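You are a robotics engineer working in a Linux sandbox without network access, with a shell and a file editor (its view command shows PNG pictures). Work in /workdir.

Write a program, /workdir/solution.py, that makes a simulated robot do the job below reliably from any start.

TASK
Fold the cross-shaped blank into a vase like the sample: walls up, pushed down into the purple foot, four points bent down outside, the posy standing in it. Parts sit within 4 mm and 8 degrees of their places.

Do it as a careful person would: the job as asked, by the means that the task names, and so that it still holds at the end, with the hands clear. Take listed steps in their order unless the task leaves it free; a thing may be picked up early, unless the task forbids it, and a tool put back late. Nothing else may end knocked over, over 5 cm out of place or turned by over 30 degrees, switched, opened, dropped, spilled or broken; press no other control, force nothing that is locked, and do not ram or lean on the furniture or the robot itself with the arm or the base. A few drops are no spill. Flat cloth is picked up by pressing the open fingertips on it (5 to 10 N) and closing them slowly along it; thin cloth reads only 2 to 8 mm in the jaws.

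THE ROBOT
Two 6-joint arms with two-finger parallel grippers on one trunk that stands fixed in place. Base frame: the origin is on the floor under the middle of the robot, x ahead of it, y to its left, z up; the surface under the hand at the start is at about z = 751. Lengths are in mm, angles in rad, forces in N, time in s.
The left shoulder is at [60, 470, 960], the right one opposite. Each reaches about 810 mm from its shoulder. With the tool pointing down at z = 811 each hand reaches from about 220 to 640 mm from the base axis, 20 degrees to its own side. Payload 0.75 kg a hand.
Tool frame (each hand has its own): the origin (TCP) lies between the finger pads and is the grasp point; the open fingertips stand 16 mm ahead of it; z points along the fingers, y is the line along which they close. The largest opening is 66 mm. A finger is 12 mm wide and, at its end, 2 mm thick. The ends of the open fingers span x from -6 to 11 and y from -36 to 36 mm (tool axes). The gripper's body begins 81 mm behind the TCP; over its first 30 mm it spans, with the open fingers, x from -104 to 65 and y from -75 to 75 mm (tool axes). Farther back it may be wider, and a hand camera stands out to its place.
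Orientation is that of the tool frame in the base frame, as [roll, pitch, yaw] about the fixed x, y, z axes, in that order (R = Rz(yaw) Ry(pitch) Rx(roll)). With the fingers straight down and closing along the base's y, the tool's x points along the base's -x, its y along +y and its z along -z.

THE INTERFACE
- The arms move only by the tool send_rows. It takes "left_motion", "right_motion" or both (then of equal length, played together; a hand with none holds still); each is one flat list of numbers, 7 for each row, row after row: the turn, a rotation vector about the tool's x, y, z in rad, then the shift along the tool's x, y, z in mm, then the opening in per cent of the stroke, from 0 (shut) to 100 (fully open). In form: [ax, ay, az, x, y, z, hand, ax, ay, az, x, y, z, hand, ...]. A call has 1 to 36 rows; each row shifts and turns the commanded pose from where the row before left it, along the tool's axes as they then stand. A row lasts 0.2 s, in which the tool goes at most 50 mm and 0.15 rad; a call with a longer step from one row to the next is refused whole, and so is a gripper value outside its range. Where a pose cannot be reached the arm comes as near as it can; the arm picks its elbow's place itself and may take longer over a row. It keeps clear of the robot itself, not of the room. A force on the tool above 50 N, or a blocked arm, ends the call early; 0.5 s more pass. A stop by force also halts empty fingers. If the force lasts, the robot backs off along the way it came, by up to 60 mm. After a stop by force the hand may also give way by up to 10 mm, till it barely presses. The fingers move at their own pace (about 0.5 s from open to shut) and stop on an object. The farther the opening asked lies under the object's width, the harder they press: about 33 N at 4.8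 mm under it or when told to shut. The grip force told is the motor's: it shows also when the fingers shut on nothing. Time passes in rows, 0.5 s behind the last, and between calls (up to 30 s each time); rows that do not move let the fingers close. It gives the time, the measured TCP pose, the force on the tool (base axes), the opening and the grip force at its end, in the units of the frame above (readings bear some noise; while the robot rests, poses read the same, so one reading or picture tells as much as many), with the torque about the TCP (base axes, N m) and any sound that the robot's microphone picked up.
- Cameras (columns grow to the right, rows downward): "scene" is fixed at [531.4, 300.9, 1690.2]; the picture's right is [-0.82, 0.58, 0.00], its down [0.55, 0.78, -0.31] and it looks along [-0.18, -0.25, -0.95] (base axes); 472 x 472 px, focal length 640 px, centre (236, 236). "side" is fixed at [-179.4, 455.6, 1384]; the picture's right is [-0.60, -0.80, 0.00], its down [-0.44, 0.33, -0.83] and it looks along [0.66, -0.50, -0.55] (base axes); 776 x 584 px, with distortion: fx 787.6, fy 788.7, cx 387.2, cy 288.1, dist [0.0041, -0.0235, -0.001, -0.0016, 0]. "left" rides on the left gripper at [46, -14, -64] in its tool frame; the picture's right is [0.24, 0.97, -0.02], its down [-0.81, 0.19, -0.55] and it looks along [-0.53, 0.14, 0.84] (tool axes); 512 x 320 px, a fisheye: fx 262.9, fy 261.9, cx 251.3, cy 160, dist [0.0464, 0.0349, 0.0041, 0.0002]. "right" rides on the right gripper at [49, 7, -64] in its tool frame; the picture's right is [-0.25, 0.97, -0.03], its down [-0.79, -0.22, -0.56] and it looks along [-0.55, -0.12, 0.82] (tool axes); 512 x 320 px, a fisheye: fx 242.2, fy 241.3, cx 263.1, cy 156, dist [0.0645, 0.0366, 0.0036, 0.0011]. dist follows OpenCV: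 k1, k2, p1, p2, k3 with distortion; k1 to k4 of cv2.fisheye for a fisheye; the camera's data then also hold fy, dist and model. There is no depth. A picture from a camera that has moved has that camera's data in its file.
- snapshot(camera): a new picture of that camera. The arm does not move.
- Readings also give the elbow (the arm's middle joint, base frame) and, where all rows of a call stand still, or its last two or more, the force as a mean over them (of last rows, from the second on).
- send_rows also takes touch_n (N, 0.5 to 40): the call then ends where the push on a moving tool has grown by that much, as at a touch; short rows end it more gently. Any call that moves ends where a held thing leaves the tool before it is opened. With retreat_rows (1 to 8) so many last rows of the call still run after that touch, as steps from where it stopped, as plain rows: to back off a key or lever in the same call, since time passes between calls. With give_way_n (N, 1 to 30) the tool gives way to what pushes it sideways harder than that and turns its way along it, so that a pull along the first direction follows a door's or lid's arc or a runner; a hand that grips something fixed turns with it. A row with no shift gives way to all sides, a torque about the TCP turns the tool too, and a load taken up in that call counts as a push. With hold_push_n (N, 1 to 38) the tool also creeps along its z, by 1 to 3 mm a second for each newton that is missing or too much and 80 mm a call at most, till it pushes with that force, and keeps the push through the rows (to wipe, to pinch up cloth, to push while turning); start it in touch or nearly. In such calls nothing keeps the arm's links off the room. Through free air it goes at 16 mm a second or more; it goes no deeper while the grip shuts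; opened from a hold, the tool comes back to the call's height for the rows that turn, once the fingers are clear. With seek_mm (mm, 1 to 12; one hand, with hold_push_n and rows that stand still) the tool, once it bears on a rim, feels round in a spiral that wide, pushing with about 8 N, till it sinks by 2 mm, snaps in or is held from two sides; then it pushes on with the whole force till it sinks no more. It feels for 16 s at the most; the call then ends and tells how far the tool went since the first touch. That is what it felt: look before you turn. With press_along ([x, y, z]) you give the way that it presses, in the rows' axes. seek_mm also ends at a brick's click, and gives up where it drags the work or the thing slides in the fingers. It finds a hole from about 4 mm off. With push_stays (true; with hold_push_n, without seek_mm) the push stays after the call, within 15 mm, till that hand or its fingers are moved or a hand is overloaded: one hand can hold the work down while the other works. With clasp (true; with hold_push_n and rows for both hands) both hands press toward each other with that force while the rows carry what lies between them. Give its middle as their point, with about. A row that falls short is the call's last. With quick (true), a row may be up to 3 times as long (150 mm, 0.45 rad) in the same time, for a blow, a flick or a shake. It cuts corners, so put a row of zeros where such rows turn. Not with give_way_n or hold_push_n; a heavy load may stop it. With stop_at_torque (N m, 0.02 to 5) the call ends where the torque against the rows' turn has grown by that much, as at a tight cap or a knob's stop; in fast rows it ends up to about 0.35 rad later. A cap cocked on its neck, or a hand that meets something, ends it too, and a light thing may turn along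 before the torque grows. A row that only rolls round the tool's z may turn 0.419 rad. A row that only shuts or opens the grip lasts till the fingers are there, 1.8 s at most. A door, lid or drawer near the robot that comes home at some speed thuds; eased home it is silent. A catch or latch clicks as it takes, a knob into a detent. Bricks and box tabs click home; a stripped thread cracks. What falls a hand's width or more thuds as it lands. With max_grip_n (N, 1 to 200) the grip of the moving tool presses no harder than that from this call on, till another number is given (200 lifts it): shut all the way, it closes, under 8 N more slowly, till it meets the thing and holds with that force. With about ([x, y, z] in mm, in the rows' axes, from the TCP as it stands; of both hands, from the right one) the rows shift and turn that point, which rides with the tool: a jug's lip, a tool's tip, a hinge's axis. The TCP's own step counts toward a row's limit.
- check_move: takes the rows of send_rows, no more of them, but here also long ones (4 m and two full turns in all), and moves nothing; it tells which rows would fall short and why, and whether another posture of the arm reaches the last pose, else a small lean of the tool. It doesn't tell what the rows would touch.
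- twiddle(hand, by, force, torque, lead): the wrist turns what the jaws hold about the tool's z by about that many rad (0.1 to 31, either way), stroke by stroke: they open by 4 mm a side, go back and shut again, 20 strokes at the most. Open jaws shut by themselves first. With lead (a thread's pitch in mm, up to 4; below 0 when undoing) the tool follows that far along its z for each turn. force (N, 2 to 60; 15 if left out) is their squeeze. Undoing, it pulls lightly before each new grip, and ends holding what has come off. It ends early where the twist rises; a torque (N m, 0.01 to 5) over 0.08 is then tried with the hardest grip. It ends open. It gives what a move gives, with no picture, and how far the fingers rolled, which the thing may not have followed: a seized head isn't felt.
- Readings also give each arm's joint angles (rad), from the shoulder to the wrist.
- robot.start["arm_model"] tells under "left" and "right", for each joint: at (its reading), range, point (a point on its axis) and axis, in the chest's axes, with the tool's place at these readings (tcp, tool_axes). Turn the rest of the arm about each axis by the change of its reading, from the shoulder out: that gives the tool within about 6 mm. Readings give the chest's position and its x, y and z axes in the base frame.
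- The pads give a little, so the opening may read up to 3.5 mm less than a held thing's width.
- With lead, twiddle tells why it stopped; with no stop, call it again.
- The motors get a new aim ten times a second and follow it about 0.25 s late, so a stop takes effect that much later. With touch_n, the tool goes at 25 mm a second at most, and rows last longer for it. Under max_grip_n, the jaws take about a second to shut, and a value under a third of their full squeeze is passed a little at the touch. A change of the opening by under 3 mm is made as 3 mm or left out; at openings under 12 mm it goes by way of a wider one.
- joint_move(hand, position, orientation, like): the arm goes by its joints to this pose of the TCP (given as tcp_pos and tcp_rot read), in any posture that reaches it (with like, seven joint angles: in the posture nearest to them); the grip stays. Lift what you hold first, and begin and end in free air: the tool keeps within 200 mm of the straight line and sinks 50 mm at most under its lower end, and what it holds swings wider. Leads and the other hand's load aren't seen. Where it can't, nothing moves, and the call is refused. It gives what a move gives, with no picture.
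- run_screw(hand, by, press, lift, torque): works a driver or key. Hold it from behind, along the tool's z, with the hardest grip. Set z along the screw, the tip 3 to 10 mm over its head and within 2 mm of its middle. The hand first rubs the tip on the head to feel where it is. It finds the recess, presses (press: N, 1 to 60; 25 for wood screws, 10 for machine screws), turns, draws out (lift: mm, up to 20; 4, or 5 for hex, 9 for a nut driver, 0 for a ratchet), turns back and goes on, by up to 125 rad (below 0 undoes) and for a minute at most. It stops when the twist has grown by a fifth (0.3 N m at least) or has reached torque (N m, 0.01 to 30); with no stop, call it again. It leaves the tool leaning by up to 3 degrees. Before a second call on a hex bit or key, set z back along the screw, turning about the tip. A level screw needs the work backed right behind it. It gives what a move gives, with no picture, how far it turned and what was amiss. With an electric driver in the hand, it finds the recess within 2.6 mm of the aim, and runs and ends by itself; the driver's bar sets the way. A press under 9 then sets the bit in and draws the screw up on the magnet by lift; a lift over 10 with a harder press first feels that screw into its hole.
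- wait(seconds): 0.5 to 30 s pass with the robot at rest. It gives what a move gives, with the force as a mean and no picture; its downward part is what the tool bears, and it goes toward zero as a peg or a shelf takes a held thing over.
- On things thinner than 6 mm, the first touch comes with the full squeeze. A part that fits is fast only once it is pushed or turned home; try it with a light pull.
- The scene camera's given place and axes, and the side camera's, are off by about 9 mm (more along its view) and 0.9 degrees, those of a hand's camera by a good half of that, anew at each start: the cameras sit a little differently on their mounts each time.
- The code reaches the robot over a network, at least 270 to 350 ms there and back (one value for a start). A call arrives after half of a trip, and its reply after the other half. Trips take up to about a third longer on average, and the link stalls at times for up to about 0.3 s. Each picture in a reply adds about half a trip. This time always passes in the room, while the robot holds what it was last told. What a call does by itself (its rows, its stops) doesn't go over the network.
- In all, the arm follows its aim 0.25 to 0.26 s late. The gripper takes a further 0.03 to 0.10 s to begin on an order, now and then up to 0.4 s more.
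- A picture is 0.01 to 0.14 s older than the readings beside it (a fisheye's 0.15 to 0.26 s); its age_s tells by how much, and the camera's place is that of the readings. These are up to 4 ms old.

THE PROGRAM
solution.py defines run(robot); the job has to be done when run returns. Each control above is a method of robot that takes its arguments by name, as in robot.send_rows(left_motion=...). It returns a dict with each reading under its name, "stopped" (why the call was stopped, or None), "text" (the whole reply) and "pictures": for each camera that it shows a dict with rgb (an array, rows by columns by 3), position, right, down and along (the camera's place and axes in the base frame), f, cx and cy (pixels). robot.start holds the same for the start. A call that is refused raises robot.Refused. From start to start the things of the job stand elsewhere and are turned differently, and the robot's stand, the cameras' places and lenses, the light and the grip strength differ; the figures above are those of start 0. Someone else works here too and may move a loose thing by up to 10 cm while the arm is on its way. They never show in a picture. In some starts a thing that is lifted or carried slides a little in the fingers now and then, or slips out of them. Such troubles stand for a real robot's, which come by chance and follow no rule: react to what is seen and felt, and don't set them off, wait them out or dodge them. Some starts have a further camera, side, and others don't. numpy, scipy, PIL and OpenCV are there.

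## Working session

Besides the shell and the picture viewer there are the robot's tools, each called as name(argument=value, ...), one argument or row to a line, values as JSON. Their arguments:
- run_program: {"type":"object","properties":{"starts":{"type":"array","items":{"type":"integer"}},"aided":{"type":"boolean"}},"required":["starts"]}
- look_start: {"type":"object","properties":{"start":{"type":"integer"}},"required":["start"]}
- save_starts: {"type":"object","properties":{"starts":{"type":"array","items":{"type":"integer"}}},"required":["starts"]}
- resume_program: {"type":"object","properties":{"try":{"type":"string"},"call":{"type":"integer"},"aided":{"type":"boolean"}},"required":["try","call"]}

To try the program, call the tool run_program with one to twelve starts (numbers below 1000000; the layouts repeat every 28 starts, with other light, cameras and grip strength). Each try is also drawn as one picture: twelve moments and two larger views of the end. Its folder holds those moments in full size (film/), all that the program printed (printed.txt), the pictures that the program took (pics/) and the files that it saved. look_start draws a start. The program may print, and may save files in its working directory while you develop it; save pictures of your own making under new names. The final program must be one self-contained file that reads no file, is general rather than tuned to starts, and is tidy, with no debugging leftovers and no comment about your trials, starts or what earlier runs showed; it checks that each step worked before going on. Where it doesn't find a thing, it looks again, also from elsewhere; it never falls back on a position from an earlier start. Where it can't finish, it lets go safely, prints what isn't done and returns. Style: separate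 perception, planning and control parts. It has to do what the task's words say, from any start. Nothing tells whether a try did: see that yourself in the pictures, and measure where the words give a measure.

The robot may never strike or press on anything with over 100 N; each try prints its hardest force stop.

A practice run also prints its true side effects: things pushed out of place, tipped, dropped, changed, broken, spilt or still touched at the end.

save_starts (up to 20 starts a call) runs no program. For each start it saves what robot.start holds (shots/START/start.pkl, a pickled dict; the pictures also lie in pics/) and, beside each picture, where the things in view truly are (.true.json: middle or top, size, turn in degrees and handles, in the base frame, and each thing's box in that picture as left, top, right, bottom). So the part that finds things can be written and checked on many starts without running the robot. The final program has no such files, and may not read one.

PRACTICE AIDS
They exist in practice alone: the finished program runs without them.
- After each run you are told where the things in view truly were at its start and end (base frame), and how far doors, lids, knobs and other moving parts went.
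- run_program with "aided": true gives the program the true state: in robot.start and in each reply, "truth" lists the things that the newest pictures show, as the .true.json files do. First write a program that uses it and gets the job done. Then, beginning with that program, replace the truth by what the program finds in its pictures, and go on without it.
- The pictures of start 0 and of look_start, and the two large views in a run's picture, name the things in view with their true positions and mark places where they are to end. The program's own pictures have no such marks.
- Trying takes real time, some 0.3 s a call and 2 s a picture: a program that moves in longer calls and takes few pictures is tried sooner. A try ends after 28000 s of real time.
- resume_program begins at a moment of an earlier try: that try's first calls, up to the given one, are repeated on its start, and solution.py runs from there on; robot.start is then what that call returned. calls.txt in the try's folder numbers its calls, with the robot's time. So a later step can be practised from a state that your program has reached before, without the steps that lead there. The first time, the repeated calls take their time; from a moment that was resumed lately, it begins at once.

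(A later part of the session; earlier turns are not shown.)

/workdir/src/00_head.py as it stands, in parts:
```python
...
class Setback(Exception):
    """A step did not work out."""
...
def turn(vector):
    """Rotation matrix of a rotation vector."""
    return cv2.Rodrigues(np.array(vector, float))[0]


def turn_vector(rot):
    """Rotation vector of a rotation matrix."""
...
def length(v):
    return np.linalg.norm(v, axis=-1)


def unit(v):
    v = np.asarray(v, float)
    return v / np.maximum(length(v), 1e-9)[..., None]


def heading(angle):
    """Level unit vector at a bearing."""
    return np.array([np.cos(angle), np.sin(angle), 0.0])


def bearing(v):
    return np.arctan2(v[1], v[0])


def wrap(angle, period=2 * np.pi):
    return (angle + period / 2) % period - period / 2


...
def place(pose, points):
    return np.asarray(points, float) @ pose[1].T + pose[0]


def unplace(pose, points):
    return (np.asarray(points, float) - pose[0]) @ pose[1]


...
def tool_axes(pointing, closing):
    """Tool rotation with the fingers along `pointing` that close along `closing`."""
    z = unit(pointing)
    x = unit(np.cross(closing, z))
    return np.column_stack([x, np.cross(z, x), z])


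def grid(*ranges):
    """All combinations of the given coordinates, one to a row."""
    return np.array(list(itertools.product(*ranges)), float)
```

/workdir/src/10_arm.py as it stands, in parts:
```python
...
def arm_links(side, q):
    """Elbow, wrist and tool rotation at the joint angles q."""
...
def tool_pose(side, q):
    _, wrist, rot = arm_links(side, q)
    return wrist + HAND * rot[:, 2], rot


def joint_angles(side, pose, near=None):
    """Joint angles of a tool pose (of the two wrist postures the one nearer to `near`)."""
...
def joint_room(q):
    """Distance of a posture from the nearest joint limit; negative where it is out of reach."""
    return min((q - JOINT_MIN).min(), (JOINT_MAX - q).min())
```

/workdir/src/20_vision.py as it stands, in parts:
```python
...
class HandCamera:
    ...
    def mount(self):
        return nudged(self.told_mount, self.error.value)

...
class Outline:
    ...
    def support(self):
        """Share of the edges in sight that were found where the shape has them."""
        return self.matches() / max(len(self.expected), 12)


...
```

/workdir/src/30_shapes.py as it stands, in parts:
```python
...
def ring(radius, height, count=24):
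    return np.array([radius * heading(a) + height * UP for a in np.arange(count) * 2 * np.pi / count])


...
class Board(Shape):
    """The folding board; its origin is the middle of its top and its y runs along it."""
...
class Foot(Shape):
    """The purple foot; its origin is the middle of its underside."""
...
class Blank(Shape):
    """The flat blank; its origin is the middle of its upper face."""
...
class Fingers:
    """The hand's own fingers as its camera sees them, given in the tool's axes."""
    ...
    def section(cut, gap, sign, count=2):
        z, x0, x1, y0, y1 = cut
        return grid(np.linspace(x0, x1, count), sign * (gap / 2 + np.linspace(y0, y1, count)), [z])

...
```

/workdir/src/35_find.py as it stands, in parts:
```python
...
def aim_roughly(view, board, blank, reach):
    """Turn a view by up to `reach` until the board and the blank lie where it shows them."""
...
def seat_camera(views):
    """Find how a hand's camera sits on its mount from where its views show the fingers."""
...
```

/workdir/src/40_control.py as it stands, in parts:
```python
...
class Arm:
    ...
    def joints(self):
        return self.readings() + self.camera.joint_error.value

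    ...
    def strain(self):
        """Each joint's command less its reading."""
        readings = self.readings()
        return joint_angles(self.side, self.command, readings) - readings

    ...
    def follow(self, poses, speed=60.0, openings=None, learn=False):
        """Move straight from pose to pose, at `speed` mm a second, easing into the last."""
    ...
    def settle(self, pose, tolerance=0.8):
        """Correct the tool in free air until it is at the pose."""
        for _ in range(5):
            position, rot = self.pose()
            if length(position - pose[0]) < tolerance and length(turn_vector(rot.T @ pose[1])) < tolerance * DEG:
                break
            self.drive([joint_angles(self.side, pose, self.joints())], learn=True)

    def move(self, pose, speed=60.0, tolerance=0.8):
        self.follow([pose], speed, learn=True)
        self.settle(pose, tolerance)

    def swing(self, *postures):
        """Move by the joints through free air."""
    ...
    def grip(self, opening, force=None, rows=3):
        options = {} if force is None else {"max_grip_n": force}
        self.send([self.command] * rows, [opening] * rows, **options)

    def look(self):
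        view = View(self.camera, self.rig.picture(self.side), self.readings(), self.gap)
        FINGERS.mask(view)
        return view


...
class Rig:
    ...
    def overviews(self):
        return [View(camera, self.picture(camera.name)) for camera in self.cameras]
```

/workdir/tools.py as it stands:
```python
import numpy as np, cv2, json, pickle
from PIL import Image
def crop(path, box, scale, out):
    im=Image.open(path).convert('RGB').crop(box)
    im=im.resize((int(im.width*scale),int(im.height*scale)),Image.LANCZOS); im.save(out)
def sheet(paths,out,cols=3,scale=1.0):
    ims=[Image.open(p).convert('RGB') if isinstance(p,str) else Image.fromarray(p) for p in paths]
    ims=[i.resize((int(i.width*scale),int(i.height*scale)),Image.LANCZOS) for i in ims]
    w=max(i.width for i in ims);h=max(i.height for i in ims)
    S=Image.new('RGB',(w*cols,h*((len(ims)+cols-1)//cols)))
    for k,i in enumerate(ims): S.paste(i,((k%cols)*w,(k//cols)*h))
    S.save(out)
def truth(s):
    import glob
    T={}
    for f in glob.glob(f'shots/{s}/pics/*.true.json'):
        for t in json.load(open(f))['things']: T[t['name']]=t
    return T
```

View /workdir/start0/pics/000_side.png

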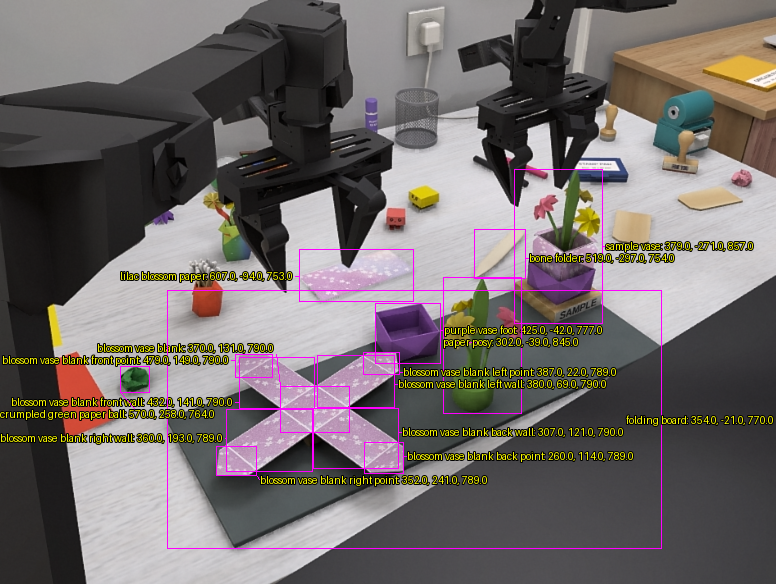

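View /workdir/start0/pics/000_scene.png

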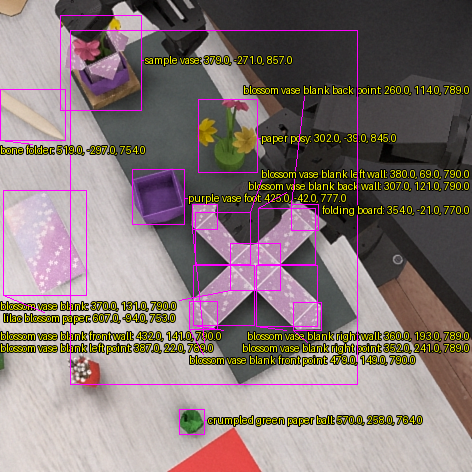

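```bash
cd /workdir && python -c "
from tools import *
import json
for n,t in truth(0).items(): print(json.dumps(t)[:420])
"; cat solution.py | tail -60; cat t6.py; ls runs
```

```text
{"name": "purple vase foot", "centre": [425.0, -42.0, 777.0], "size": [78.0, 78.0, 37.0], "yaw": 161.0, "tilt": 0, "foot_top_z": [759.0, 796.0], "box": [45, 62, 111, 136]}
{"name": "blossom vase blank", "centre": [370.0, 131.0, 790.0], "size": [52.0, 52.0, 1.0], "yaw": 99.0, "tilt": 0, "foot_top_z": [789.0, 790.0], "box": [186, 64, 236, 112]}
{"name": "paper posy", "centre": [302.0, -39.0, 845.0], "size": [86.0, 80.0, 172.0], "yaw": 68.0, "tilt": 0, "foot_top_z": [759.0, 931.0], "box": [-43, -80, 123, 70]}
{"name": "blossom vase blank back wall", "centre": [307.0, 121.0, 790.0], "moves": "turns", "axis": [-0.16, 0.99, 0.0], "pivot": [344.0, 127.0, 790.0], "now": -0.1, "shut_open": [90.0, 0.0], "box": [187, -5, 240, 70]}
{"name": "blossom vase blank right wall", "centre": [360.0, 193.0, 789.0], "moves": "turns", "axis": [0.99, 0.16, 0.0], "pivot": [366.0, 157.0, 790.0], "now": -0.2, "shut_open": [90.0, 0.0], "box": [232, 70, 300, 116]}
{"name": "blossom vase blank back point", "centre": [260.0, 114.0, 789.0], "handles": [[248.0, 112.0, 789.0]], "moves": "turns", "axis": [-0.16, 0.99, 0.0], "pivot": [271.0, 115.0, 789.0], "now": -0.0, "shut_open": [-122.0, 0.0], "box": [192, -32, 241, 3]}
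{"name": "blossom vase blank right point", "centre": [352.0, 241.0, 789.0], "handles": [[350.0, 253.0, 789.0]], "moves": "turns", "axis": [0.99, 0.16, 0.0], "pivot": [354.0, 230.0, 789.0], "now": -0.0, "shut_open": [-122.0, 0.0], "box": [291, 77, 320, 117]}
{"name": "blossom vase blank left wall", "centre": [380.0, 69.0, 790.0], "moves": "turns", "axis": [-0.99, -0.16, 0.0], "pivot": [374.0, 106.0, 790.0], "now": -0.2, "shut_open": [90.0, 0.0], "box": [122, 60, 190, 110]}
{"name": "blossom vase blank front wall", "centre": [432.0, 141.0, 790.0], "moves": "turns", "axis": [0.16, -0.99, 0.0], "pivot": [395.0, 135.0, 790.0], "now": -0.1, "shut_open": [90.0, 0.0], "box": [188, 107, 230, 162]}
{"name": "sample vase", "centre": [379.0, -271.0, 857.0], "size": [108.0, 108.0, 195.0], "yaw": -96.0, "tilt": 0, "foot_top_z": [759.0, 954.0], "box": [-81, -10, -4, 93]}
{"name": "blossom vase blank left point", "centre": [387.0, 22.0, 789.0], "handles": [[389.0, 10.0, 789.0]], "moves": "turns", "axis": [-0.99, -0.16, 0.0], "pivot": [386.0, 32.0, 789.0], "now": -0.0, "shut_open": [-122.0, 0.0], "box": [102, 64, 132, 105]}
{"name": "folding board", "centre": [354.0, -21.0, 770.0], "size": [580.0, 200.0, 38.0], "yaw": -96.0, "tilt": 0, "foot_top_z": [751.0, 789.0], "box": [-85, -130, 346, 171]}
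{"name": "blossom vase blank front point", "centre": [479.0, 149.0, 790.0], "handles": [[491.0, 151.0, 789.0]], "moves": "turns", "axis": [0.16, -0.99, 0.0], "pivot": [468.0, 147.0, 789.0], "now": -0.0, "shut_open": [-122.0, 0.0], "box": [190, 160, 225, 179]}
{"name": "bone folder", "centre": [519.0, -297.0, 754.0], "size": [159.0, 24.0, 6.0], "yaw": 110.0, "tilt": 180, "foot_top_z": [751.0, 757.0], "box": [-58, 112, -4, 135]}
{"name": "crumpled green paper ball", "centre": [570.0, 258.0, 764.0], "size": [35.0, 34.0, 25.0], "yaw": -43.0, "tilt": 0, "foot_top_z": [751.0, 776.0], "box": [254, 201, 272, 219]}
{"name": "lilac blossom paper", "centre": [607.0, -94.0, 753.0], "corners": [[634.0, -172.0, 751.0], [651.0, -23.0, 751.0], [576.0, -15.0, 753.0], [559.0, -164.0, 753.0]], "top_z": 755.0, "own_corners": [[651.0, -23.0, 751.0], [634.0, -172.0, 751.0], [634.0, -172.0, 751.0], [651.0, -23.0, 751.0]], "lies_open": 0.51}
        out=[];R=R0
        for i in range(n):
            out.append([*(d/n),*(R.T@(p1-p0)/n),g]); R=R@rv(d/n)
        return out
    def go(s,h,p=None,R=None,g=None,v=30,w=0.12,still=0,quiet=False,**kw):
        p0,R0=s.cmd[h]
        p=p0 if p is None else np.array(p,float); R=R0 if R is None else R
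        if g is not None: s.g[h]=g
        rows=s.rows(p0,R0,p,R,s.g[h],v,w)+[[0]*6+[s.g[h]]]*still
        s.cmd[h]=(p,R)
        for i in range(0,len(rows),36):
            r=s.note(s.r.send_rows(**{h+'_motion':[float(x) for row in rows[i:i+36] for x in row]},**kw),'go')
        q,Q=s.pose(h)
        if not quiet: print(len(s.log)-1,h,'to',p,'err',q-p,np.degrees(logR(Q@R.T)),'F',r[h+'_ft_force'],'gap',r[h+'_finger_gap'],r[h+'_grip_force'],r['stopped'],'t',r['time'])
        return r
    def snap(s,c): return s.note(s.r.snapshot(camera=c),'snap')
    def save(s): pickle.dump(s.log,open('log.pkl','wb'))
SH={'left':np.array([60.,470,960]),'right':np.array([60.,-470,960])}
SG={'left':np.array([-1,1,1,-1,1,-1.]),'right':np.ones(6)}
L1,A1,L2,L3=305.85,0.196,300.0,199.8
LO=np.array([-3.05,-1.81,0.035,-3.05,-1.83,-3.05]);HI=np.array([3.05,1.22,3.10,3.05,2.19,3.05])
def Rx(a):
    c,s=np.cos(a),np.sin(a); return np.array([[1,0,0],[0,c,-s],[0,s,c]])
def Ry(a):
    c,s=np.cos(a),np.sin(a); return np.array([[c,0,s],[0,1,0],[-s,0,c]])
TOOL=np.array([[0,0,1.],[0,1,0],[-1,0,0]])
def q6(h,q7): return np.array(q7,float)[[0,1,3,4,5,6]]*SG[h]
def q7(h,q): return [float(x) for x in np.insert(q*SG[h],2,0)]
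def fk(h,q):
    B=Rz(q[0]); e=SH[h]+B@[L1*np.sin(q[1]+A1),0,L1*np.cos(q[1]+A1)]
    F=B@Ry(q[1]+q[2]-np.pi/2); w=e+F[:,0]*L2
    R=F@Rx(q[3])@Ry(q[4])@Rx(q[5])@TOOL
    return w+R[:,2]*L3,R
def ik(h,p,R,flip=False):
    w=np.asarray(p,float)-R[:,2]*L3-SH[h]; q0=np.arctan2(w[1],w[0]); r=np.hypot(w[0],w[1]); d=np.hypot(r,w[2])
    if d>L1+L2: return None
    q1=np.arctan2(r,w[2])-np.arccos((L1*L1+d*d-L2*L2)/(2*L1*d))-A1
    q2=np.pi-np.arccos((L1*L1+L2*L2-d*d)/(2*L1*L2))+A1
    M=(Rz(q0)@Ry(q1+q2-np.pi/2)).T@R@TOOL.T
    s=-1 if flip else 1
    return np.array([q0,q1,q2,np.arctan2(s*M[1,0],-s*M[2,0]),s*np.arccos(np.clip(M[0,0],-1,1)),np.arctan2(s*M[0,1],s*M[0,2])])
def run(robot):
    b=Bot(robot)
    T=b.truth['blossom vase blank'];c=np.array(T['centre'])
    rng=np.random.default_rng(1)
    try:
        b.go('right',[330,-300,1080],DOWN)
        b.go('left',c+[-60,0,200],DOWN,still=1)
        p=b.cmd['left'][0]
        for d in [[0,0,2]]*6+[[0,0,-2]]*10+[[2,0,0]]*6+[[-2,0,0]]*6:
            p=p+d; b.go('left',p)
        n=0
        while n<30:
            R=Rz(rng.uniform(-2.0,0.6))@rv([rng.uniform(-.5,.5),rng.uniform(-0.5,0.3),0])@DOWN
            p=c-R@[rng.uniform(-30,0),rng.uniform(-20,20),rng.uniform(90,200)]
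            q=ik('left',p,R)
            if q is None or q[2]<0.7 or q[4]<0.4 or q[4]>2.0: continue
            n+=1
            b.go('left',p,R,still=2,g=100 if n%5 else [0,25,50][n//5%3]); b.snap('left')
    finally: b.save()
from lib import *
import os
from tools import truth
t0=time.time();ims=[]
for s in sorted(os.listdir('shots'),key=int):
    d=pickle.load(open(f'shots/{s}/start.pkl','rb'));T=truth(s)
    if not T: continue
    o=s
    for n in('side','scene'):
        v=View(FixedCamera(n),d['pictures'][n]);b=spot_board(v);k=spot_blank(v,790)
        o+=' | '+(f"{length(b.position[:2]-T['folding board']['centre'][:2]):.0f} {wrap(b.yaw/DEG-90-T['folding board']['yaw'],180):.0f}" if b else 'NONE')+', '+(f"{length(k.position[:2]-T['blossom vase blank']['centre'][:2]):.0f} {wrap(k.yaw/DEG-T['blossom vase blank']['yaw'],90):.0f}" if k else 'NONE')
    for h in SIDES:
        cam=HandCamera(h,compose(invert(read_pose(d,h)),told_pose(d['pictures'][h])))
        w=View(cam,d['pictures'][h],gap=66);O=seat_camera([w]);o+=f' | {O[0].support():.2f} {length(cam.error.value[:3]):.0f}'
        if h=='left' and b and k:
            FINGERS.mask(w);fit([(v,b),(v,k)],b.unknowns+k.unknowns+v.unknowns);aim_roughly(w,b,k,10*DEG)
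            O=fit([(v,b),(v,k),(w,b),(w,k),(w,FINGERS)],b.unknowns+k.unknowns+v.unknowns+w.unknowns,(12,8,4,3));o+=str(np.array([x.support() for x in O[:4]]))
    print(o)
print(time.time()-t0)
003_start17
004_start0
006_start14
006_start22
006_start26
```

```bash
cd /workdir && cat > src/50_plan.py <<'EOF'
# ======================================================================================
# Planning
# ======================================================================================

def block(pose, low, high):
    """Distance function of a box that spans from `low` to `high` in a pose's axes."""
    middle, half = np.add(low, high) / 2, np.subtract(high, low) / 2

    def distance(points):
        beyond = np.abs(unplace(pose, points) - middle) - half
        return length(np.maximum(beyond, 0)) + np.minimum(beyond.max(-1), 0)
    return distance


def column(pose, radius, low, high):
    """Distance function of a cylinder round a pose's z axis."""
    def distance(points):
        local = unplace(pose, points)
        beyond = np.stack([length(local[..., :2]) - radius,
                           np.abs(local[..., 2] - (low + high) / 2) - (high - low) / 2], -1)
        return length(np.maximum(beyond, 0)) + np.minimum(beyond.max(-1), 0)
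    return distance


def shell(low, high, step=16):
    """Points on the faces of a box."""
    points = grid(*(np.linspace(a, b, int((b - a) / step) + 2) for a, b in zip(low, high)))
    return points[((points == low) | (points == high)).any(1)]


HAND_BODY = np.concatenate([shell([-33, -75, -105], [33, 75, -81]),
                            shell([36, -28, -81], [65, 28, -52]),
                            shell([-104, -25, -160], [-33, 25, -92]),
                            shell([-45, -35, -215], [40, 35, -105], 22)])


def hand_points(gap):
    cuts = np.concatenate([np.linspace(*Fingers.SECTIONS[:2], 6), Fingers.SECTIONS[2:]])
    return np.concatenate([HAND_BODY] + [Fingers.section(cut, gap, sign, 3)
                                         for cut in cuts for sign in (1, -1)])


def arm_points(side, q, hand):
    """Points on the hand (given in the tool's axes) and on the forearm."""
    elbow, wrist, rot = arm_links(side, q)
    around = ring(36, 0, 6) @ tool_axes(wrist - elbow, heading(q[0] + QUARTER)).T
    forearm = np.linspace(elbow, wrist, 12)[:, None] + around
    return np.concatenate([place((wrist + HAND * rot[:, 2], rot), hand), forearm.reshape(-1, 3)])


def hand_axes(spin, lean=0.0, toward=0.0):
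    """Fingers down with the camera's side at bearing `spin`, leaning to point `toward` a bearing."""
    return turn(lean * heading(toward - QUARTER)) @ tool_axes(-UP, heading(spin - QUARTER))


def rest_posture(side):
    return joint_angles(side, (SHOULDER[side] + [230, 0, 110], hand_axes(0)))


class Space:
    """The free space of one arm among obstacles."""

    def __init__(self, side, obstacles, gap=FULL_GAP, load=None):
        self.side, self.obstacles = side, obstacles
        self.hand = hand_points(gap) if load is None else np.concatenate([hand_points(gap), load])

    def clearance(self, postures):
        points = np.concatenate([arm_points(self.side, q, self.hand) for q in postures])
        return min(distance(points).min() for distance in self.obstacles)

    def postures(self, poses, near=None):
        """Joint angles along poses, or None where one is out of reach or the wrist would flip."""
        path = []
        for pose in poses:
            near = joint_angles(self.side, pose, near)
            if joint_room(near) < 0 or abs(near[4]) < 0.2 or (path and near[4] * path[-1][4] < 0):
                return None
            path.append(near)
        return path

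    def raised(self, q):
        """Postures ever higher above a posture, drawn back toward the shoulder where need be."""
        position, rot = tool_pose(self.side, q)
        path = []
        for rise in (50, 110, 180, 260):
            for back in (0, 25, 50, 90, 140):
                higher = joint_angles(self.side, (position + rise * UP - back * heading(q[0]), rot), q)
                higher[3:] = np.clip(higher, JOINT_MIN, JOINT_MAX)[3:]
                if joint_room(higher) >= 0:
                    path.append(higher)
                    break
        return path

    def route(self, start, goal):
        """The lowest way between two postures that keeps clear of the obstacles."""
        def leg(a, b):
            key = a.tobytes(), b.tobytes()
            if key not in known:
                known[key] = self.clearance(np.linspace(a, b, int(np.abs(b - a).max() / 0.04) + 2))
            return known[key]

        known = {}
        ups, downs = self.raised(start), self.raised(goal)
        at_start, at_goal = (min(0.8 * self.clearance([q]) - 2, 25) for q in (start, goal))
        ways = []
        for i, j in sorted(itertools.product(range(len(ups) + 1), range(len(downs) + 1)), key=sum):
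            way = [start] + ups[:i] + downs[:j][::-1] + [goal]
            spare = min(leg(a, b) - min(at_start if n < max(i, 1) else 25, at_goal if n > i - (j == 0) else 25)
                        for n, (a, b) in enumerate(zip(way, way[1:])))
            if spare >= 0:
                return way[1:]
            ways.append((spare, way[1:]))
        spare, way = max(ways, key=lambda entry: entry[0])
        if spare < -12:
            raise Setback(f"the {self.side} arm finds no free way")
        return way


def viewpoints(arm, space, target, distances, margin=25):
    """Free postures from which the hand's camera sees a point just above the fingertips."""
    eye, rot = arm.camera.mount()
    sight = rot @ unit([0, -0.12, 1])
    found = []
    leans = [(0, 0)] + [(lean * DEG, toward * DEG) for lean in (25, 50) for toward in range(0, 360, 45)]
    for distance, spin, lean in itertools.product(distances, np.arange(0, 360, 30) * DEG, leans):
        axes = hand_axes(spin, *lean)
        path = space.postures([(target - axes @ (eye + distance * sight), axes)])
        if path and path[0][4] > 0.4 and (axes @ sight)[2] < -0.5 and space.clearance(path) > margin:
            found.append(path[0])
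    return found


def most_varied(postures, count, first):
    """A few postures far from each other, in the order of a short tour from `first`."""
    weights = np.array([2, 2, 2, 1, 1.3, 0.6])
    postures = np.array(postures)
    chosen = [postures[length((postures - np.median(postures, axis=0)) * weights).argmin()]]
    while len(chosen) < min(count, len(postures)):
        chosen.append(postures[np.min([length((postures - q) * weights) for q in chosen], 0).argmax()])
    tour = [chosen.pop(0)]
    while chosen:
        tour.append(chosen.pop(int(np.argmin([np.abs(q - tour[-1]).max() for q in chosen]))))
    return tour


EOF
cat > dev/rec.py <<'EOF'


# ---------------- development harness
import pickle, time, traceback
np.set_printoptions(precision=1, suppress=True, linewidth=200)
class Rec:
    def __init__(s, robot):
        s.r = robot; s.start = robot.start; s.Refused = robot.Refused; s.log = [('start', {}, dict(robot.start))]
        s.truth = {}; s.take(robot.start); s.notes = []
    def take(s, rep):
        t = rep.get('truth') or []
        for x in (t['things'] if isinstance(t, dict) else t): s.truth[x['name']] = x
    def __getattr__(s, n):
        def f(**kw):
            rep = getattr(s.r, n)(**kw); s.log.append((n, kw, dict(rep))); s.take(rep); return rep
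        return f
    def note(s, *a):
        s.notes.append(f'[{len(s.log)-1}] ' + ' '.join(str(x) for x in a))
    def save(s):
        pickle.dump(s.log, open('log.pkl', 'wb')); open('notes.txt', 'w').write('\n'.join(s.notes) + '\n')
    def state(s, tag='', cam='side'):
        if cam: s.snapshot(camera=cam)
        T = s.truth; o = tag
        for n in ('blossom vase blank', 'purple vase foot', 'paper posy'):
            t = T[n]; o += f" | {n[-5:]} {[int(x) for x in t['centre']]} y{t['yaw']:.0f} t{t['tilt']}"
        for k in ('wall', 'point'):
            o += f' | {k} ' + ' '.join(f"{T[f'blossom vase blank {w} {k}']['now']:.1f}" for w in ('front', 'right', 'back', 'left'))
        s.note(o)
def run(robot):
    global REC
    REC = Rec(robot)
    try: experiment(REC)
    except Exception: REC.note(traceback.format_exc()); print(traceback.format_exc()[-600:])
    finally: REC.save()
EOF
cat > build.py <<'EOF'
import sys,glob
parts=sorted(glob.glob('/workdir/src/*.py'))+(['/workdir/dev/rec.py']+sys.argv[1:] if sys.argv[1:] else [])
open('/workdir/solution.py','w').write(''.join(open(f).read() for f in parts).rstrip()+'\n')
compile(open('/workdir/solution.py').read(),'solution.py','exec')
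EOF
cat > dev/aid.py <<'EOF'

def true_blank(T):
    piv = np.array([T[f'blossom vase blank {w} point']['pivot'] for w in ('front', 'right', 'back', 'left')])
    low = np.array([T[f'blossom vase blank {w} wall']['pivot'] for w in ('front', 'right', 'back', 'left')])
    return low.mean(0), wrap(T['blossom vase blank']['yaw'] * DEG, QUARTER)
def base_of(t): return np.array([*t['centre'][:2], t['foot_top_z'][0]])
class Aid:
    def __init__(s, R):
        s.R = R; s.rig = rig = Rig(R); T = R.truth
        for side, arm in rig.arms.items():
            p, r = arm.pose()
            arm.swing(Space(side, []).raised(arm.joints())[0], rest_posture(side))
        scene = rig.overviews()[0]
        b = T['folding board']
        s.board = Board([*b['centre'][:2], b['foot_top_z'][0] + 8], wrap((b['yaw'] + 90) * DEG, np.pi))
        s.blank = Blank(*true_blank(T))
        s.foot = Foot(base_of(T['purple vase foot']), wrap(T['purple vase foot']['yaw'] * DEG, QUARTER))
        for sh in (s.board, s.blank, s.foot): sh.where.spread[:4] = [.3, .3, .3, .3 * DEG]
        s.pairs = []; free = s.board.unknowns + s.blank.unknowns + s.foot.unknowns
        for side, target in (('left', s.blank.position), ('right', s.foot.position + 20 * UP)):
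            arm = rig.arms[side]; space = Space(side, s.obstacles())
            seat_camera([arm.look()])
            free += arm.camera.unknowns
            for n, q in enumerate(most_varied(viewpoints(arm, space, target, (200, 280)), 5, None)):
                arm.swing(*space.route(arm.joints(), q)); view = arm.look()
                aim_roughly(view, s.board, s.blank, (10 if n == 0 else 6) * DEG)
                new = [(view, sh) for sh in (s.board, s.blank, s.foot, FINGERS)]
                s.pairs += new; free += [view.play]
                O = fit([p for p in s.pairs if p[0].camera is arm.camera], arm.camera.unknowns + [p[0].play for p in s.pairs[::4] if p[0].camera is arm.camera], (12, 6, 3))
                R.note(side, q / DEG, np.array([o.support() for o in O[-4:]]), arm.camera.joint_error.value / DEG, arm.camera.joint_error.deviation / DEG * 10)
            arm.swing(*space.route(arm.joints(), rest_posture(side)))
        fit(s.pairs, free, (3,))
        for side, arm in rig.arms.items(): R.note('CAL', side, repr(arm.camera.joint_error.value.tolist()), repr(arm.camera.error.value.tolist()))
        R.note(s.board.where.value, s.blank.where.value, s.foot.where.value)
    def obstacles(s, skip=()):
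        T = s.R.truth; I = np.eye(3); P = s.board.pose()
        O = {'table': block(P, [-2000, -2000, -100], [2000, 2000, -8]), 'board': block(P, [-100, -290, -8], [100, 290, 0]),
             'blank': column(s.blank.pose(), 131, -30, 0),
             'foot': column((base_of(T['purple vase foot']), I), 45, 0, 37),
             'posy': column((base_of(T['paper posy']), I), 58, 0, 172), 'sample': column((base_of(T['sample vase']), I), 70, 0, 195)}
        return [o for n, o in O.items() if n not in skip]
    def go(s, side, pose, skip=(), **kw):
        arm = s.rig.arms[side]; space = Space(side, s.obstacles(skip), **kw)
        q = joint_angles(side, pose); s.R.note('go', side, q / DEG, 'room', round(joint_room(q), 2), 'clear', round(space.clearance([q])))
        arm.swing(*space.route(arm.joints(), q)); arm.settle(pose); s.err(side, pose)
    def err(s, side, pose, tag=''):
        arm = s.rig.arms[side]; p, r = arm.pose()
        s.R.note(tag, 'err', p - pose[0], turn_vector(r @ pose[1].T) / DEG, 'gap', arm.gap, 'F', s.rig.reading[side + '_ft_force'], s.rig.reading[side + '_grip_force'], 'strain', np.round(arm.strain() / DEG, 2).tolist())
EOF
cat > dev/e1.py <<'EOF'

def experiment(R):
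    A = Aid(R); L = A.rig.arms['left']; c = A.blank.position
    out = A.blank.yaw + QUARTER
    def pose(r, z, pitch, gap):
        """lower fingertip at radius r, height z over the blank"""
        pointing = -heading(out) * np.cos(pitch) - UP * np.sin(pitch)
        upper = -heading(out) * np.sin(pitch) + UP * np.cos(pitch)
        return c + r * heading(out) + z * UP - 15.5 * pointing + gap / 2 * upper, tool_axes(pointing, upper)
    A.go('left', pose(150, 20, 30 * DEG, 66), skip=('blank',))
    R.state('before')
    for a in [(145, -15, 30), (115, -18, 28), (82, -18, 24)]:
        P = pose(a[0], a[1], a[2] * DEG, 66); L.move(P, 40); A.err('left', P); R.state(str(a))
    for a in [(80, 0, 18), (78, 15, 15), (78, 27, 15)]:
        P = pose(a[0], a[1], a[2] * DEG, 66); L.move(P, 25); A.err('left', P); R.state(str(a))
    gaps = [50, 30, 12, 0]
    L.follow([pose(78, 27, 15 * DEG, g) for g in gaps], 15, gaps); L.grip(0); A.err('left', pose(78, 27, 15 * DEG, 0)); R.state('shut')
    L.look()
    P = L.pose(); P = (P[0] + 50 * UP, P[1]); L.move(P, 30); R.state('lifted')
    P = pose(82, 70, 0, 0); L.move(P, 30); A.err('left', P); R.state('level'); L.look()
    # fold the held wall up about its hinge
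    def folded(angle, rise):
        return pose(BASE + (82 - BASE) * np.cos(angle), rise + (82 - BASE) * np.sin(angle), angle, 0)
    for angle, rise in [(20, 40), (25, 20), (30, 8), (40, 3), (40, 50), (40, 3), (60, 2), (60, 50), (60, 2), (80, 2), (95, 2), (95, 50), (95, 2), (105, 2), (105, 50), (105, 4), (115, 4), (115, 50), (90, 50)]:
        P = folded(angle * DEG, rise); L.follow([P], 30); A.err('left', P); R.state(str((angle, rise)))
EOF
python build.py dev/aid.py dev/e1.py && python - <<'EOF'
from lib import *
d=pickle.load(open('runs/006_start14/log.pkl','rb'))
print(type(d[-1][1]['truth']), list(d[-1][1].keys()))
EOF
```

```text
<class 'list'> ['stopped', 'text', 'taken', 'truth', 'pictures']
```

run_program(
  starts=[0],
  aided=true,
)

```text
start 0: the program ran to its end; ended at 8 s after 1 calls; force stops 0; side effects: none; picture: runs/007_start0/film.png
truly, at the start (base frame, mm): purple vase foot middle [425.0, -42.0, 777.0], turned 161.0 degrees; blossom vase blank middle [370.0, 131.0, 790.0], turned 99.0 degrees; paper posy middle [302.0, -39.0, 845.0], turned 68.0 degrees; blossom vase blank back wall middle [307.0, 121.0, 790.0], turned to -0.1 degrees (shut 90.0, open 0.0); blossom vase blank right wall middle [360.0, 193.0, 789.0], turned to -0.2 degrees (shut 90.0, open 0.0); blossom vase blank back point middle [260.0, 114.0, 789.0], turned to -0.0 degrees (shut -122.0, open 0.0); blossom vase blank right point middle [352.0, 241.0, 789.0], turned to -0.0 degrees (shut -122.0, open 0.0); blossom vase blank left wall middle [380.0, 69.0, 790.0], turned to -0.2 degrees (shut 90.0, open 0.0); blossom vase blank front wall middle [432.0, 141.0, 790.0], turned to -0.1 degrees (shut 90.0, open 0.0); sample vase middle [379.0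, -271.0, 857.0], turned -96.0 degrees; blossom vase blank left point middle [387.0, 22.0, 789.0], turned to -0.0 degrees (shut -122.0, open 0.0); folding board middle [354.0, -21.0, 770.0], turned -96.0 degrees; blossom vase blank front point middle [479.0, 149.0, 790.0], turned to -0.0 degrees (shut -122.0, open 0.0); bone folder middle [519.0, -297.0, 754.0], turned 110.0 degrees; crumpled green paper ball middle [570.0, 258.0, 764.0], turned -43.0 degrees; lilac blossom paper middle [607.0, -94.0, 753.0], its own corners [[651.0, -23.0, 751.0], [634.0, -172.0, 751.0], [634.0, -172.0, 751.0], [651.0, -23.0, 751.0]], 51% lying open
truly, at the end (base frame, mm): purple vase foot middle [425.0, -42.0, 777.0], turned 161.0 degrees; blossom vase blank middle [370.0, 131.0, 790.0], turned 99.0 degrees; paper posy middle [302.0, -39.0, 845.0], turned 68.0 degrees; sample vase middle [379.0, -271.0, 857.0], turned -96.0 degrees; blossom vase blank left point middle [387.0, 22.0, 789.0], turned to -0.0 degrees (shut -122.0, open 0.0); folding board middle [354.0, -21.0, 770.0], turned -96.0 degrees; blossom vase blank left wall middle [380.0, 69.0, 790.0], turned to -0.2 degrees (shut 90.0, open 0.0); blossom vase blank back wall middle [307.0, 121.0, 790.0], turned to -0.1 degrees (shut 90.0, open 0.0); blossom vase blank back point middle [260.0, 114.0, 789.0], turned to -0.0 degrees (shut -122.0, open 0.0); bone folder middle [519.0, -297.0, 754.0], turned 110.0 degrees; blossom vase blank front wall middle [432.0, 141.0, 790.0], turned to -0.1 degrees (shut 90.0, open 0.0); blossom vase blank right point middle [352.0, 241.0, 789.0], turned to -0.0 degrees (shut -122.0, open 0.0); lilac blossom paper middle [607.0, -94.0, 753.0], its own corners [[651.0, -23.0, 751.0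], [634.0, -172.0, 751.0], [634.0, -172.0, 751.0], [651.0, -23.0, 751.0]], 51% lying open; blossom vase blank front point middle [479.0, 149.0, 790.0], turned to -0.0 degrees (shut -122.0, open 0.0); blossom vase blank right wall middle [360.0, 193.0, 789.0], turned to -0.2 degrees (shut 90.0, open 0.0); red paper cube figure middle [680.0, -225.0, 764.0], turned -105.0 degrees
truly, parts that move: blossom vase blank back wall turns from 90 (shut) to 0 (open) degrees: -0.1 at the start, -0.1 to -0.1 on the way, -0.1 at the end; blossom vase blank right wall turns from 90 (shut) to 0 (open) degrees: -0.2 at the start, -0.2 to -0.2 on the way, -0.2 at the end; blossom vase blank back point turns from -122 (shut) to 0 (open) degrees: -0 at the start, -0 to -0 on the way, -0 at the end; blossom vase blank right point turns from -122 (shut) to 0 (open) degrees: -0 at the start, -0 to -0 on the way, -0 at the end; blossom vase blank left wall turns from 90 (shut) to 0 (open) degrees: -0.2 at the start, -0.2 to -0.2 on the way, -0.2 at the end; blossom vase blank front wall turns from 90 (shut) to 0 (open) degrees: -0.1 at the start, -0.1 to -0.1 on the way, -0.1 at the end; blossom vase blank left point turns from -122 (shut) to 0 (open) degrees: -0 at the start, -0 to -0 on the way, -0 at the end; blossom vase blank front point turns from -122 (shut) to 0 (open) degrees: -0 at the start, -0 to -0 on the way, -0 at the end
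y", line 1060, in __init__
    arm.swing(Space(side, []).raised(arm.joints())[0], rest_posture(side))
    ~~~~~~~~~^^^^^^^^^^^^^^^^^^^^^^^^^^^^^^^^^^^^^^^^^^^^^^^^^^^^^^^^^^^^^
  File "solution.py", line 829, in swing
    self.drive(eased(path))
    ~~~~~~~~~~^^^^^^^^^^^^^
  File "solution.py", line 787, in drive
    self.send(commands, [self.opening] + openings)
    ~~~~~~~~~^^^^^^^^^^^^^^^^^^^^^^^^^^^^^^^^^^^^^
  File "solution.py", line 768, in send
    raise Setback(f"the {self.side} arm stopped: {reply['stopped'] or 'out of reach'}")
<run_path>.Setback: the left arm stopped: out of reach
```

```bash
cd /workdir && python - <<'EOF'
from lib import *
d=pickle.load(open('runs/007_start0/log.pkl','rb'))
print(d[1][2]['text']); print(np.array(d[1][1]['left_motion']).reshape(-1,7))
print(rest_posture('left')/DEG)
print(d[0][2]['arm_model']['left'])
EOF
```

```text
time: 7.5
left_tcp_pos: [293.1, 462.9, 1069.6]
left_tcp_rot: [3.122, 0.002, 0.075]
left_ft_force: [7.6, -1.5, 4.2]
left_moment: [-0.06, 0.02, 0.09]
left_finger_gap: 66.0
left_grip_force: 0.0
left_joint angles: [0.014, -0.415, 0.0, 1.951, 0.019, 1.604, -3.053]
left_elbow: [-7.1, 471.1, 1258.1]
left hand out of reach, approached as far as the arm can: row 34 (row 34: joint 6 at its end (1 is at the shoulder); short by 4.0 mm and 0.035 rad)
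right_tcp_pos: [325.8, -135.2, 999.5]
right_tcp_rot: [-3.124, -0.014, -3.136]
right_ft_force: [0.9, 1.1, 1.1]
right_moment: [-0.12, -0.01, -0.04]
right_finger_gap: 66.0
right_grip_force: 0.0
right_joint angles: [0.899, 0.257, 0.0, 1.433, 0.002, 1.473, 0.894]
right_elbow: [143.1, -365.0, 1235.1]
left joints allow a turn about the tool's z of: [0.0, -6.109]
chest position: [0.0, -0.1, 960.1]
chest axes: [[1.0, 0.0, 0.0], [0.0, 1.0, 0.0], [0.0, 0.0, 1.0]]
[[  0.01  -0.01  -0.    -0.64  -0.76  -7.   100.  ]
 [ -0.    -0.    -0.    -0.27  -0.26 -25.   100.  ]
 [  0.     0.    -0.     1.04   1.32 -24.99 100.  ]
 [ -0.01   0.01   0.1   -5.39  15.05   3.88 100.  ]
 [  0.    -0.     0.1   -3.47  12.15  -1.66 100.  ]
 [  0.    -0.     0.1   -1.75  12.39  -1.55 100.  ]
 [  0.    -0.     0.1   -0.03  12.38  -1.44 100.  ]
 [  0.    -0.     0.1    1.65  12.14  -1.33 100.  ]
 [  0.    -0.     0.1    3.27  11.67  -1.22 100.  ]
 [  0.    -0.     0.1    4.8   10.99  -1.11 100.  ]
 [  0.    -0.     0.1    6.19  10.12  -1.   100.  ]
 [  0.    -0.     0.1    7.45   9.07  -0.89 100.  ]
 [  0.    -0.     0.1    8.53   7.86  -0.78 100.  ]
 [ -0.    -0.     0.1    9.42   6.54  -0.67 100.  ]
 [ -0.    -0.     0.1   10.11   5.11  -0.56 100.  ]
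 [ -0.    -0.     0.1   10.59   3.63  -0.44 100.  ]
 [  0.    -0.     0.1   10.36   1.66  -0.33 100.  ]
 [ -0.    -0.     0.1   10.9    0.59  -0.25 100.  ]
 [ -0.    -0.     0.1   10.74  -0.91  -0.14 100.  ]
 [ -0.    -0.     0.1   10.38  -2.36  -0.02 100.  ]
 [ -0.    -0.     0.1    9.82  -3.72   0.09 100.  ]
 [ -0.    -0.     0.1    9.09  -4.98   0.2  100.  ]
 [ -0.    -0.     0.1    8.21  -6.11   0.32 100.  ]
 [ -0.     0.     0.1    7.18  -7.09   0.43 100.  ]
 [ -0.     0.     0.1    6.05  -7.9    0.54 100.  ]
 [ -0.     0.     0.1    4.82  -8.54   0.66 100.  ]
 [ -0.     0.     0.1    3.54  -9.     0.77 100.  ]
 [ -0.     0.     0.1    2.22  -9.27   0.88 100.  ]
 [ -0.     0.     0.1    0.9   -9.35   1.   100.  ]
 [ -0.     0.     0.1   -0.4   -9.25   1.11 100.  ]
 [ -0.     0.     0.1   -1.73  -8.83   1.22 100.  ]
 [ -0.     0.     0.1   -2.84  -8.51   1.33 100.  ]
 [ -0.     0.     0.1   -3.93  -7.91   1.44 100.  ]
 [ -0.     0.     0.06  -2.93  -4.34   0.92 100.  ]
 [  0.    -0.     0.03  -1.7   -2.04   0.47 100.  ]
 [  0.    -0.     0.01  -0.59  -0.65   0.16 100.  ]]
[  0.   -24.41 112.12   0.    92.29 180.  ]
{'at': [0.88471, 0.18692, 0.0, 1.48842, 0.00017, 1.49034, 0.88069], 'range': [[-3.05433, 3.05433], [-1.81514, 1.22173], [0.0, 0.0], [0.03491, 3.10669], [-3.05433, 3.05433], [-1.8326, 2.19911], [-3.05433, 3.05433]], 'point': [[60.0, 470.0, -48.0], [60.0, 470.0, 0.0], [60.0, 470.0, 0.0], [132.4, 381.6, 283.7], [258.4, 227.7, 262.8], [321.4, 150.7, 252.4], [319.8, 152.7, 147.7]], 'axis': [[0.0, 0.0, -1.0], [0.7738, 0.6335, 0.0], [0.0, 0.0, 0.0], [0.7738, 0.6335, 0.0], [-0.63, 0.7695, 0.1044], [0.7737, 0.6335, -0.0002], [0.0155, -0.0186, 0.9997]], 'slides': [False, False, False, False, False, False, False], 'tcp': [318.4, 154.4, 52.7], 'tool_axes': [[-0.9999,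 0.003, 0.0147], [0.0033, 0.9998, 0.0185], [-0.0147, 0.0186, -0.9997]]}
```

```bash
cd /workdir && sed -i 's/\[230, 0, 110\], hand_axes(0)/[230, 0, 110], hand_axes(np.pi)/' src/50_plan.py && python build.py dev/aid.py dev/e1.py
```

```text
(no output)
```

run_program(
  starts=[0],
  aided=true,
)

```text
start 0: the program ran to its end; ended at 192 s after 99 calls; force stops 0; side effects: vase blank right is still touched; vase blank right point is still touched; picture: runs/008_start0/film.png
truly, at the start (base frame, mm): purple vase foot middle [425.0, -42.0, 777.0], turned 161.0 degrees; blossom vase blank middle [370.0, 131.0, 790.0], turned 99.0 degrees; paper posy middle [302.0, -39.0, 845.0], turned 68.0 degrees; blossom vase blank back wall middle [307.0, 121.0, 790.0], turned to -0.1 degrees (shut 90.0, open 0.0); blossom vase blank right wall middle [360.0, 193.0, 789.0], turned to -0.2 degrees (shut 90.0, open 0.0); blossom vase blank back point middle [260.0, 114.0, 789.0], turned to -0.0 degrees (shut -122.0, open 0.0); blossom vase blank right point middle [352.0, 241.0, 789.0], turned to -0.0 degrees (shut -122.0, open 0.0); blossom vase blank left wall middle [380.0, 69.0, 790.0], turned to -0.2 degrees (shut 90.0, open 0.0); blossom vase blank front wall middle [432.0, 141.0, 790.0], turned to -0.1 degrees (shut 90.0, open 0.0); sample vase middle [379.0, -271.0, 857.0], turned -96.0 degrees; blossom vase blank left point middle [387.0, 22.0, 789.0], turned to -0.0 degrees (shut -122.0, open 0.0); folding board middle [354.0, -21.0, 770.0], turned -96.0 degrees; blossom vase blank front point middle [479.0, 149.0, 790.0], turned to -0.0 degrees (shut -122.0, open 0.0); bone folder middle [519.0, -297.0, 754.0], turned 110.0 degrees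; crumpled green paper ball middle [570.0, 258.0, 764.0], turned -43.0 degrees; lilac blossom paper middle [607.0, -94.0, 753.0], its own corners [[651.0, -23.0, 751.0], [634.0, -172.0, 751.0], [634.0, -172.0, 751.0], [651.0, -23.0, 751.0]], 51% lying open
truly, at the end (base frame, mm): purple vase foot middle [425.0, -42.0, 777.0], turned 161.0 degrees; blossom vase blank middle [371.0, 120.0, 790.0], turned 98.0 degrees; paper posy middle [302.0, -39.0, 845.0], turned 68.0 degrees; blossom vase blank right point middle [359.0, 198.0, 856.0], turned to 1.9 degrees (shut -122.0, open 0.0); blossom vase blank right wall middle [363.0, 169.0, 818.0], turned to 51.5 degrees (shut 90.0, open 0.0); blossom vase blank front wall middle [433.0, 129.0, 790.0], turned to -0.0 degrees (shut 90.0, open 0.0); blossom vase blank back wall middle [308.0, 111.0, 789.0], turned to -0.4 degrees (shut 90.0, open 0.0); blossom vase blank front point middle [480.0, 137.0, 790.0], turned to -0.0 degrees (shut -122.0, open 0.0); blossom vase blank back point middle [261.0, 104.0, 789.0], turned to -0.0 degrees (shut -122.0, open 0.0); blossom vase blank left wall middle [380.0, 58.0, 790.0], turned to 0.8 degrees (shut 90.0, open 0.0); blossom vase blank left point middle [387.0, 10.0, 791.0], turned to 0.5 degrees (shut -122.0, open 0.0); folding board middle [354.0, -21.0, 770.0], turned -96.0 degrees; crumpled green paper ball middle [570.0, 258.0, 764.0], turned -43.0 degrees; cotton swab middle [645.0, 116.0, 795.0], turned -77.0 degrees; cotton swab middle [646.0, 121.0, 791.0], turned -102.0 degrees; cotton swab middle [648.0, 119.0, 791.0], turned -146.0 degrees
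truly, parts that move: blossom vase blank back wall turns from 90 (shut) to 0 (open) degrees: -0.1 at the start, -0.4 to -0.1 on the way, -0.4 at the end; blossom vase blank right wall turns from 90 (shut) to 0 (open) degrees: -0.2 at the start, -0.7 to 51.8 on the way, 51.5 at the end; blossom vase blank back point turns from -122 (shut) to 0 (open) degrees: -0 at the start, -0 to -0 on the way, -0 at the end; blossom vase blank right point turns from -122 (shut) to 0 (open) degrees: -0 at the start, -0 to 3.3 on the way, 1.9 at the end; blossom vase blank left wall turns from 90 (shut) to 0 (open) degrees: -0.2 at the start, -0.2 to 2.6 on the way, 0.8 at the end; blossom vase blank front wall turns from 90 (shut) to 0 (open) degrees: -0.1 at the start, -0.2 to -0 on the way, -0 at the end; blossom vase blank left point turns from -122 (shut) to 0 (open) degrees: -0 at the start, -0 to 0.5 on the way, 0.5 at the end; blossom vase blank front point turns from -122 (shut) to 0 (open) degrees: -0 at the start, -0 to -0 on the way, -0 at the end
Traceback (most recent call last):
  File "solution.py", line 1046, in run
    try: experiment(REC)
         ~~~~~~~~~~^^^^^
  File "solution.py", line 1121, in experiment
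    P = folded(angle * DEG, rise); L.follow([P], 30); A.err('left', P); R.state(str((angle, rise)))
                                   ~~~~~~~~^^^^^^^^^
  File "solution.py", line 807, in follow
    raise Setback(f"the way of the {self.side} arm leads out of its reach")
<run_path>.Setback: the way of the left arm leads out of its reach
```

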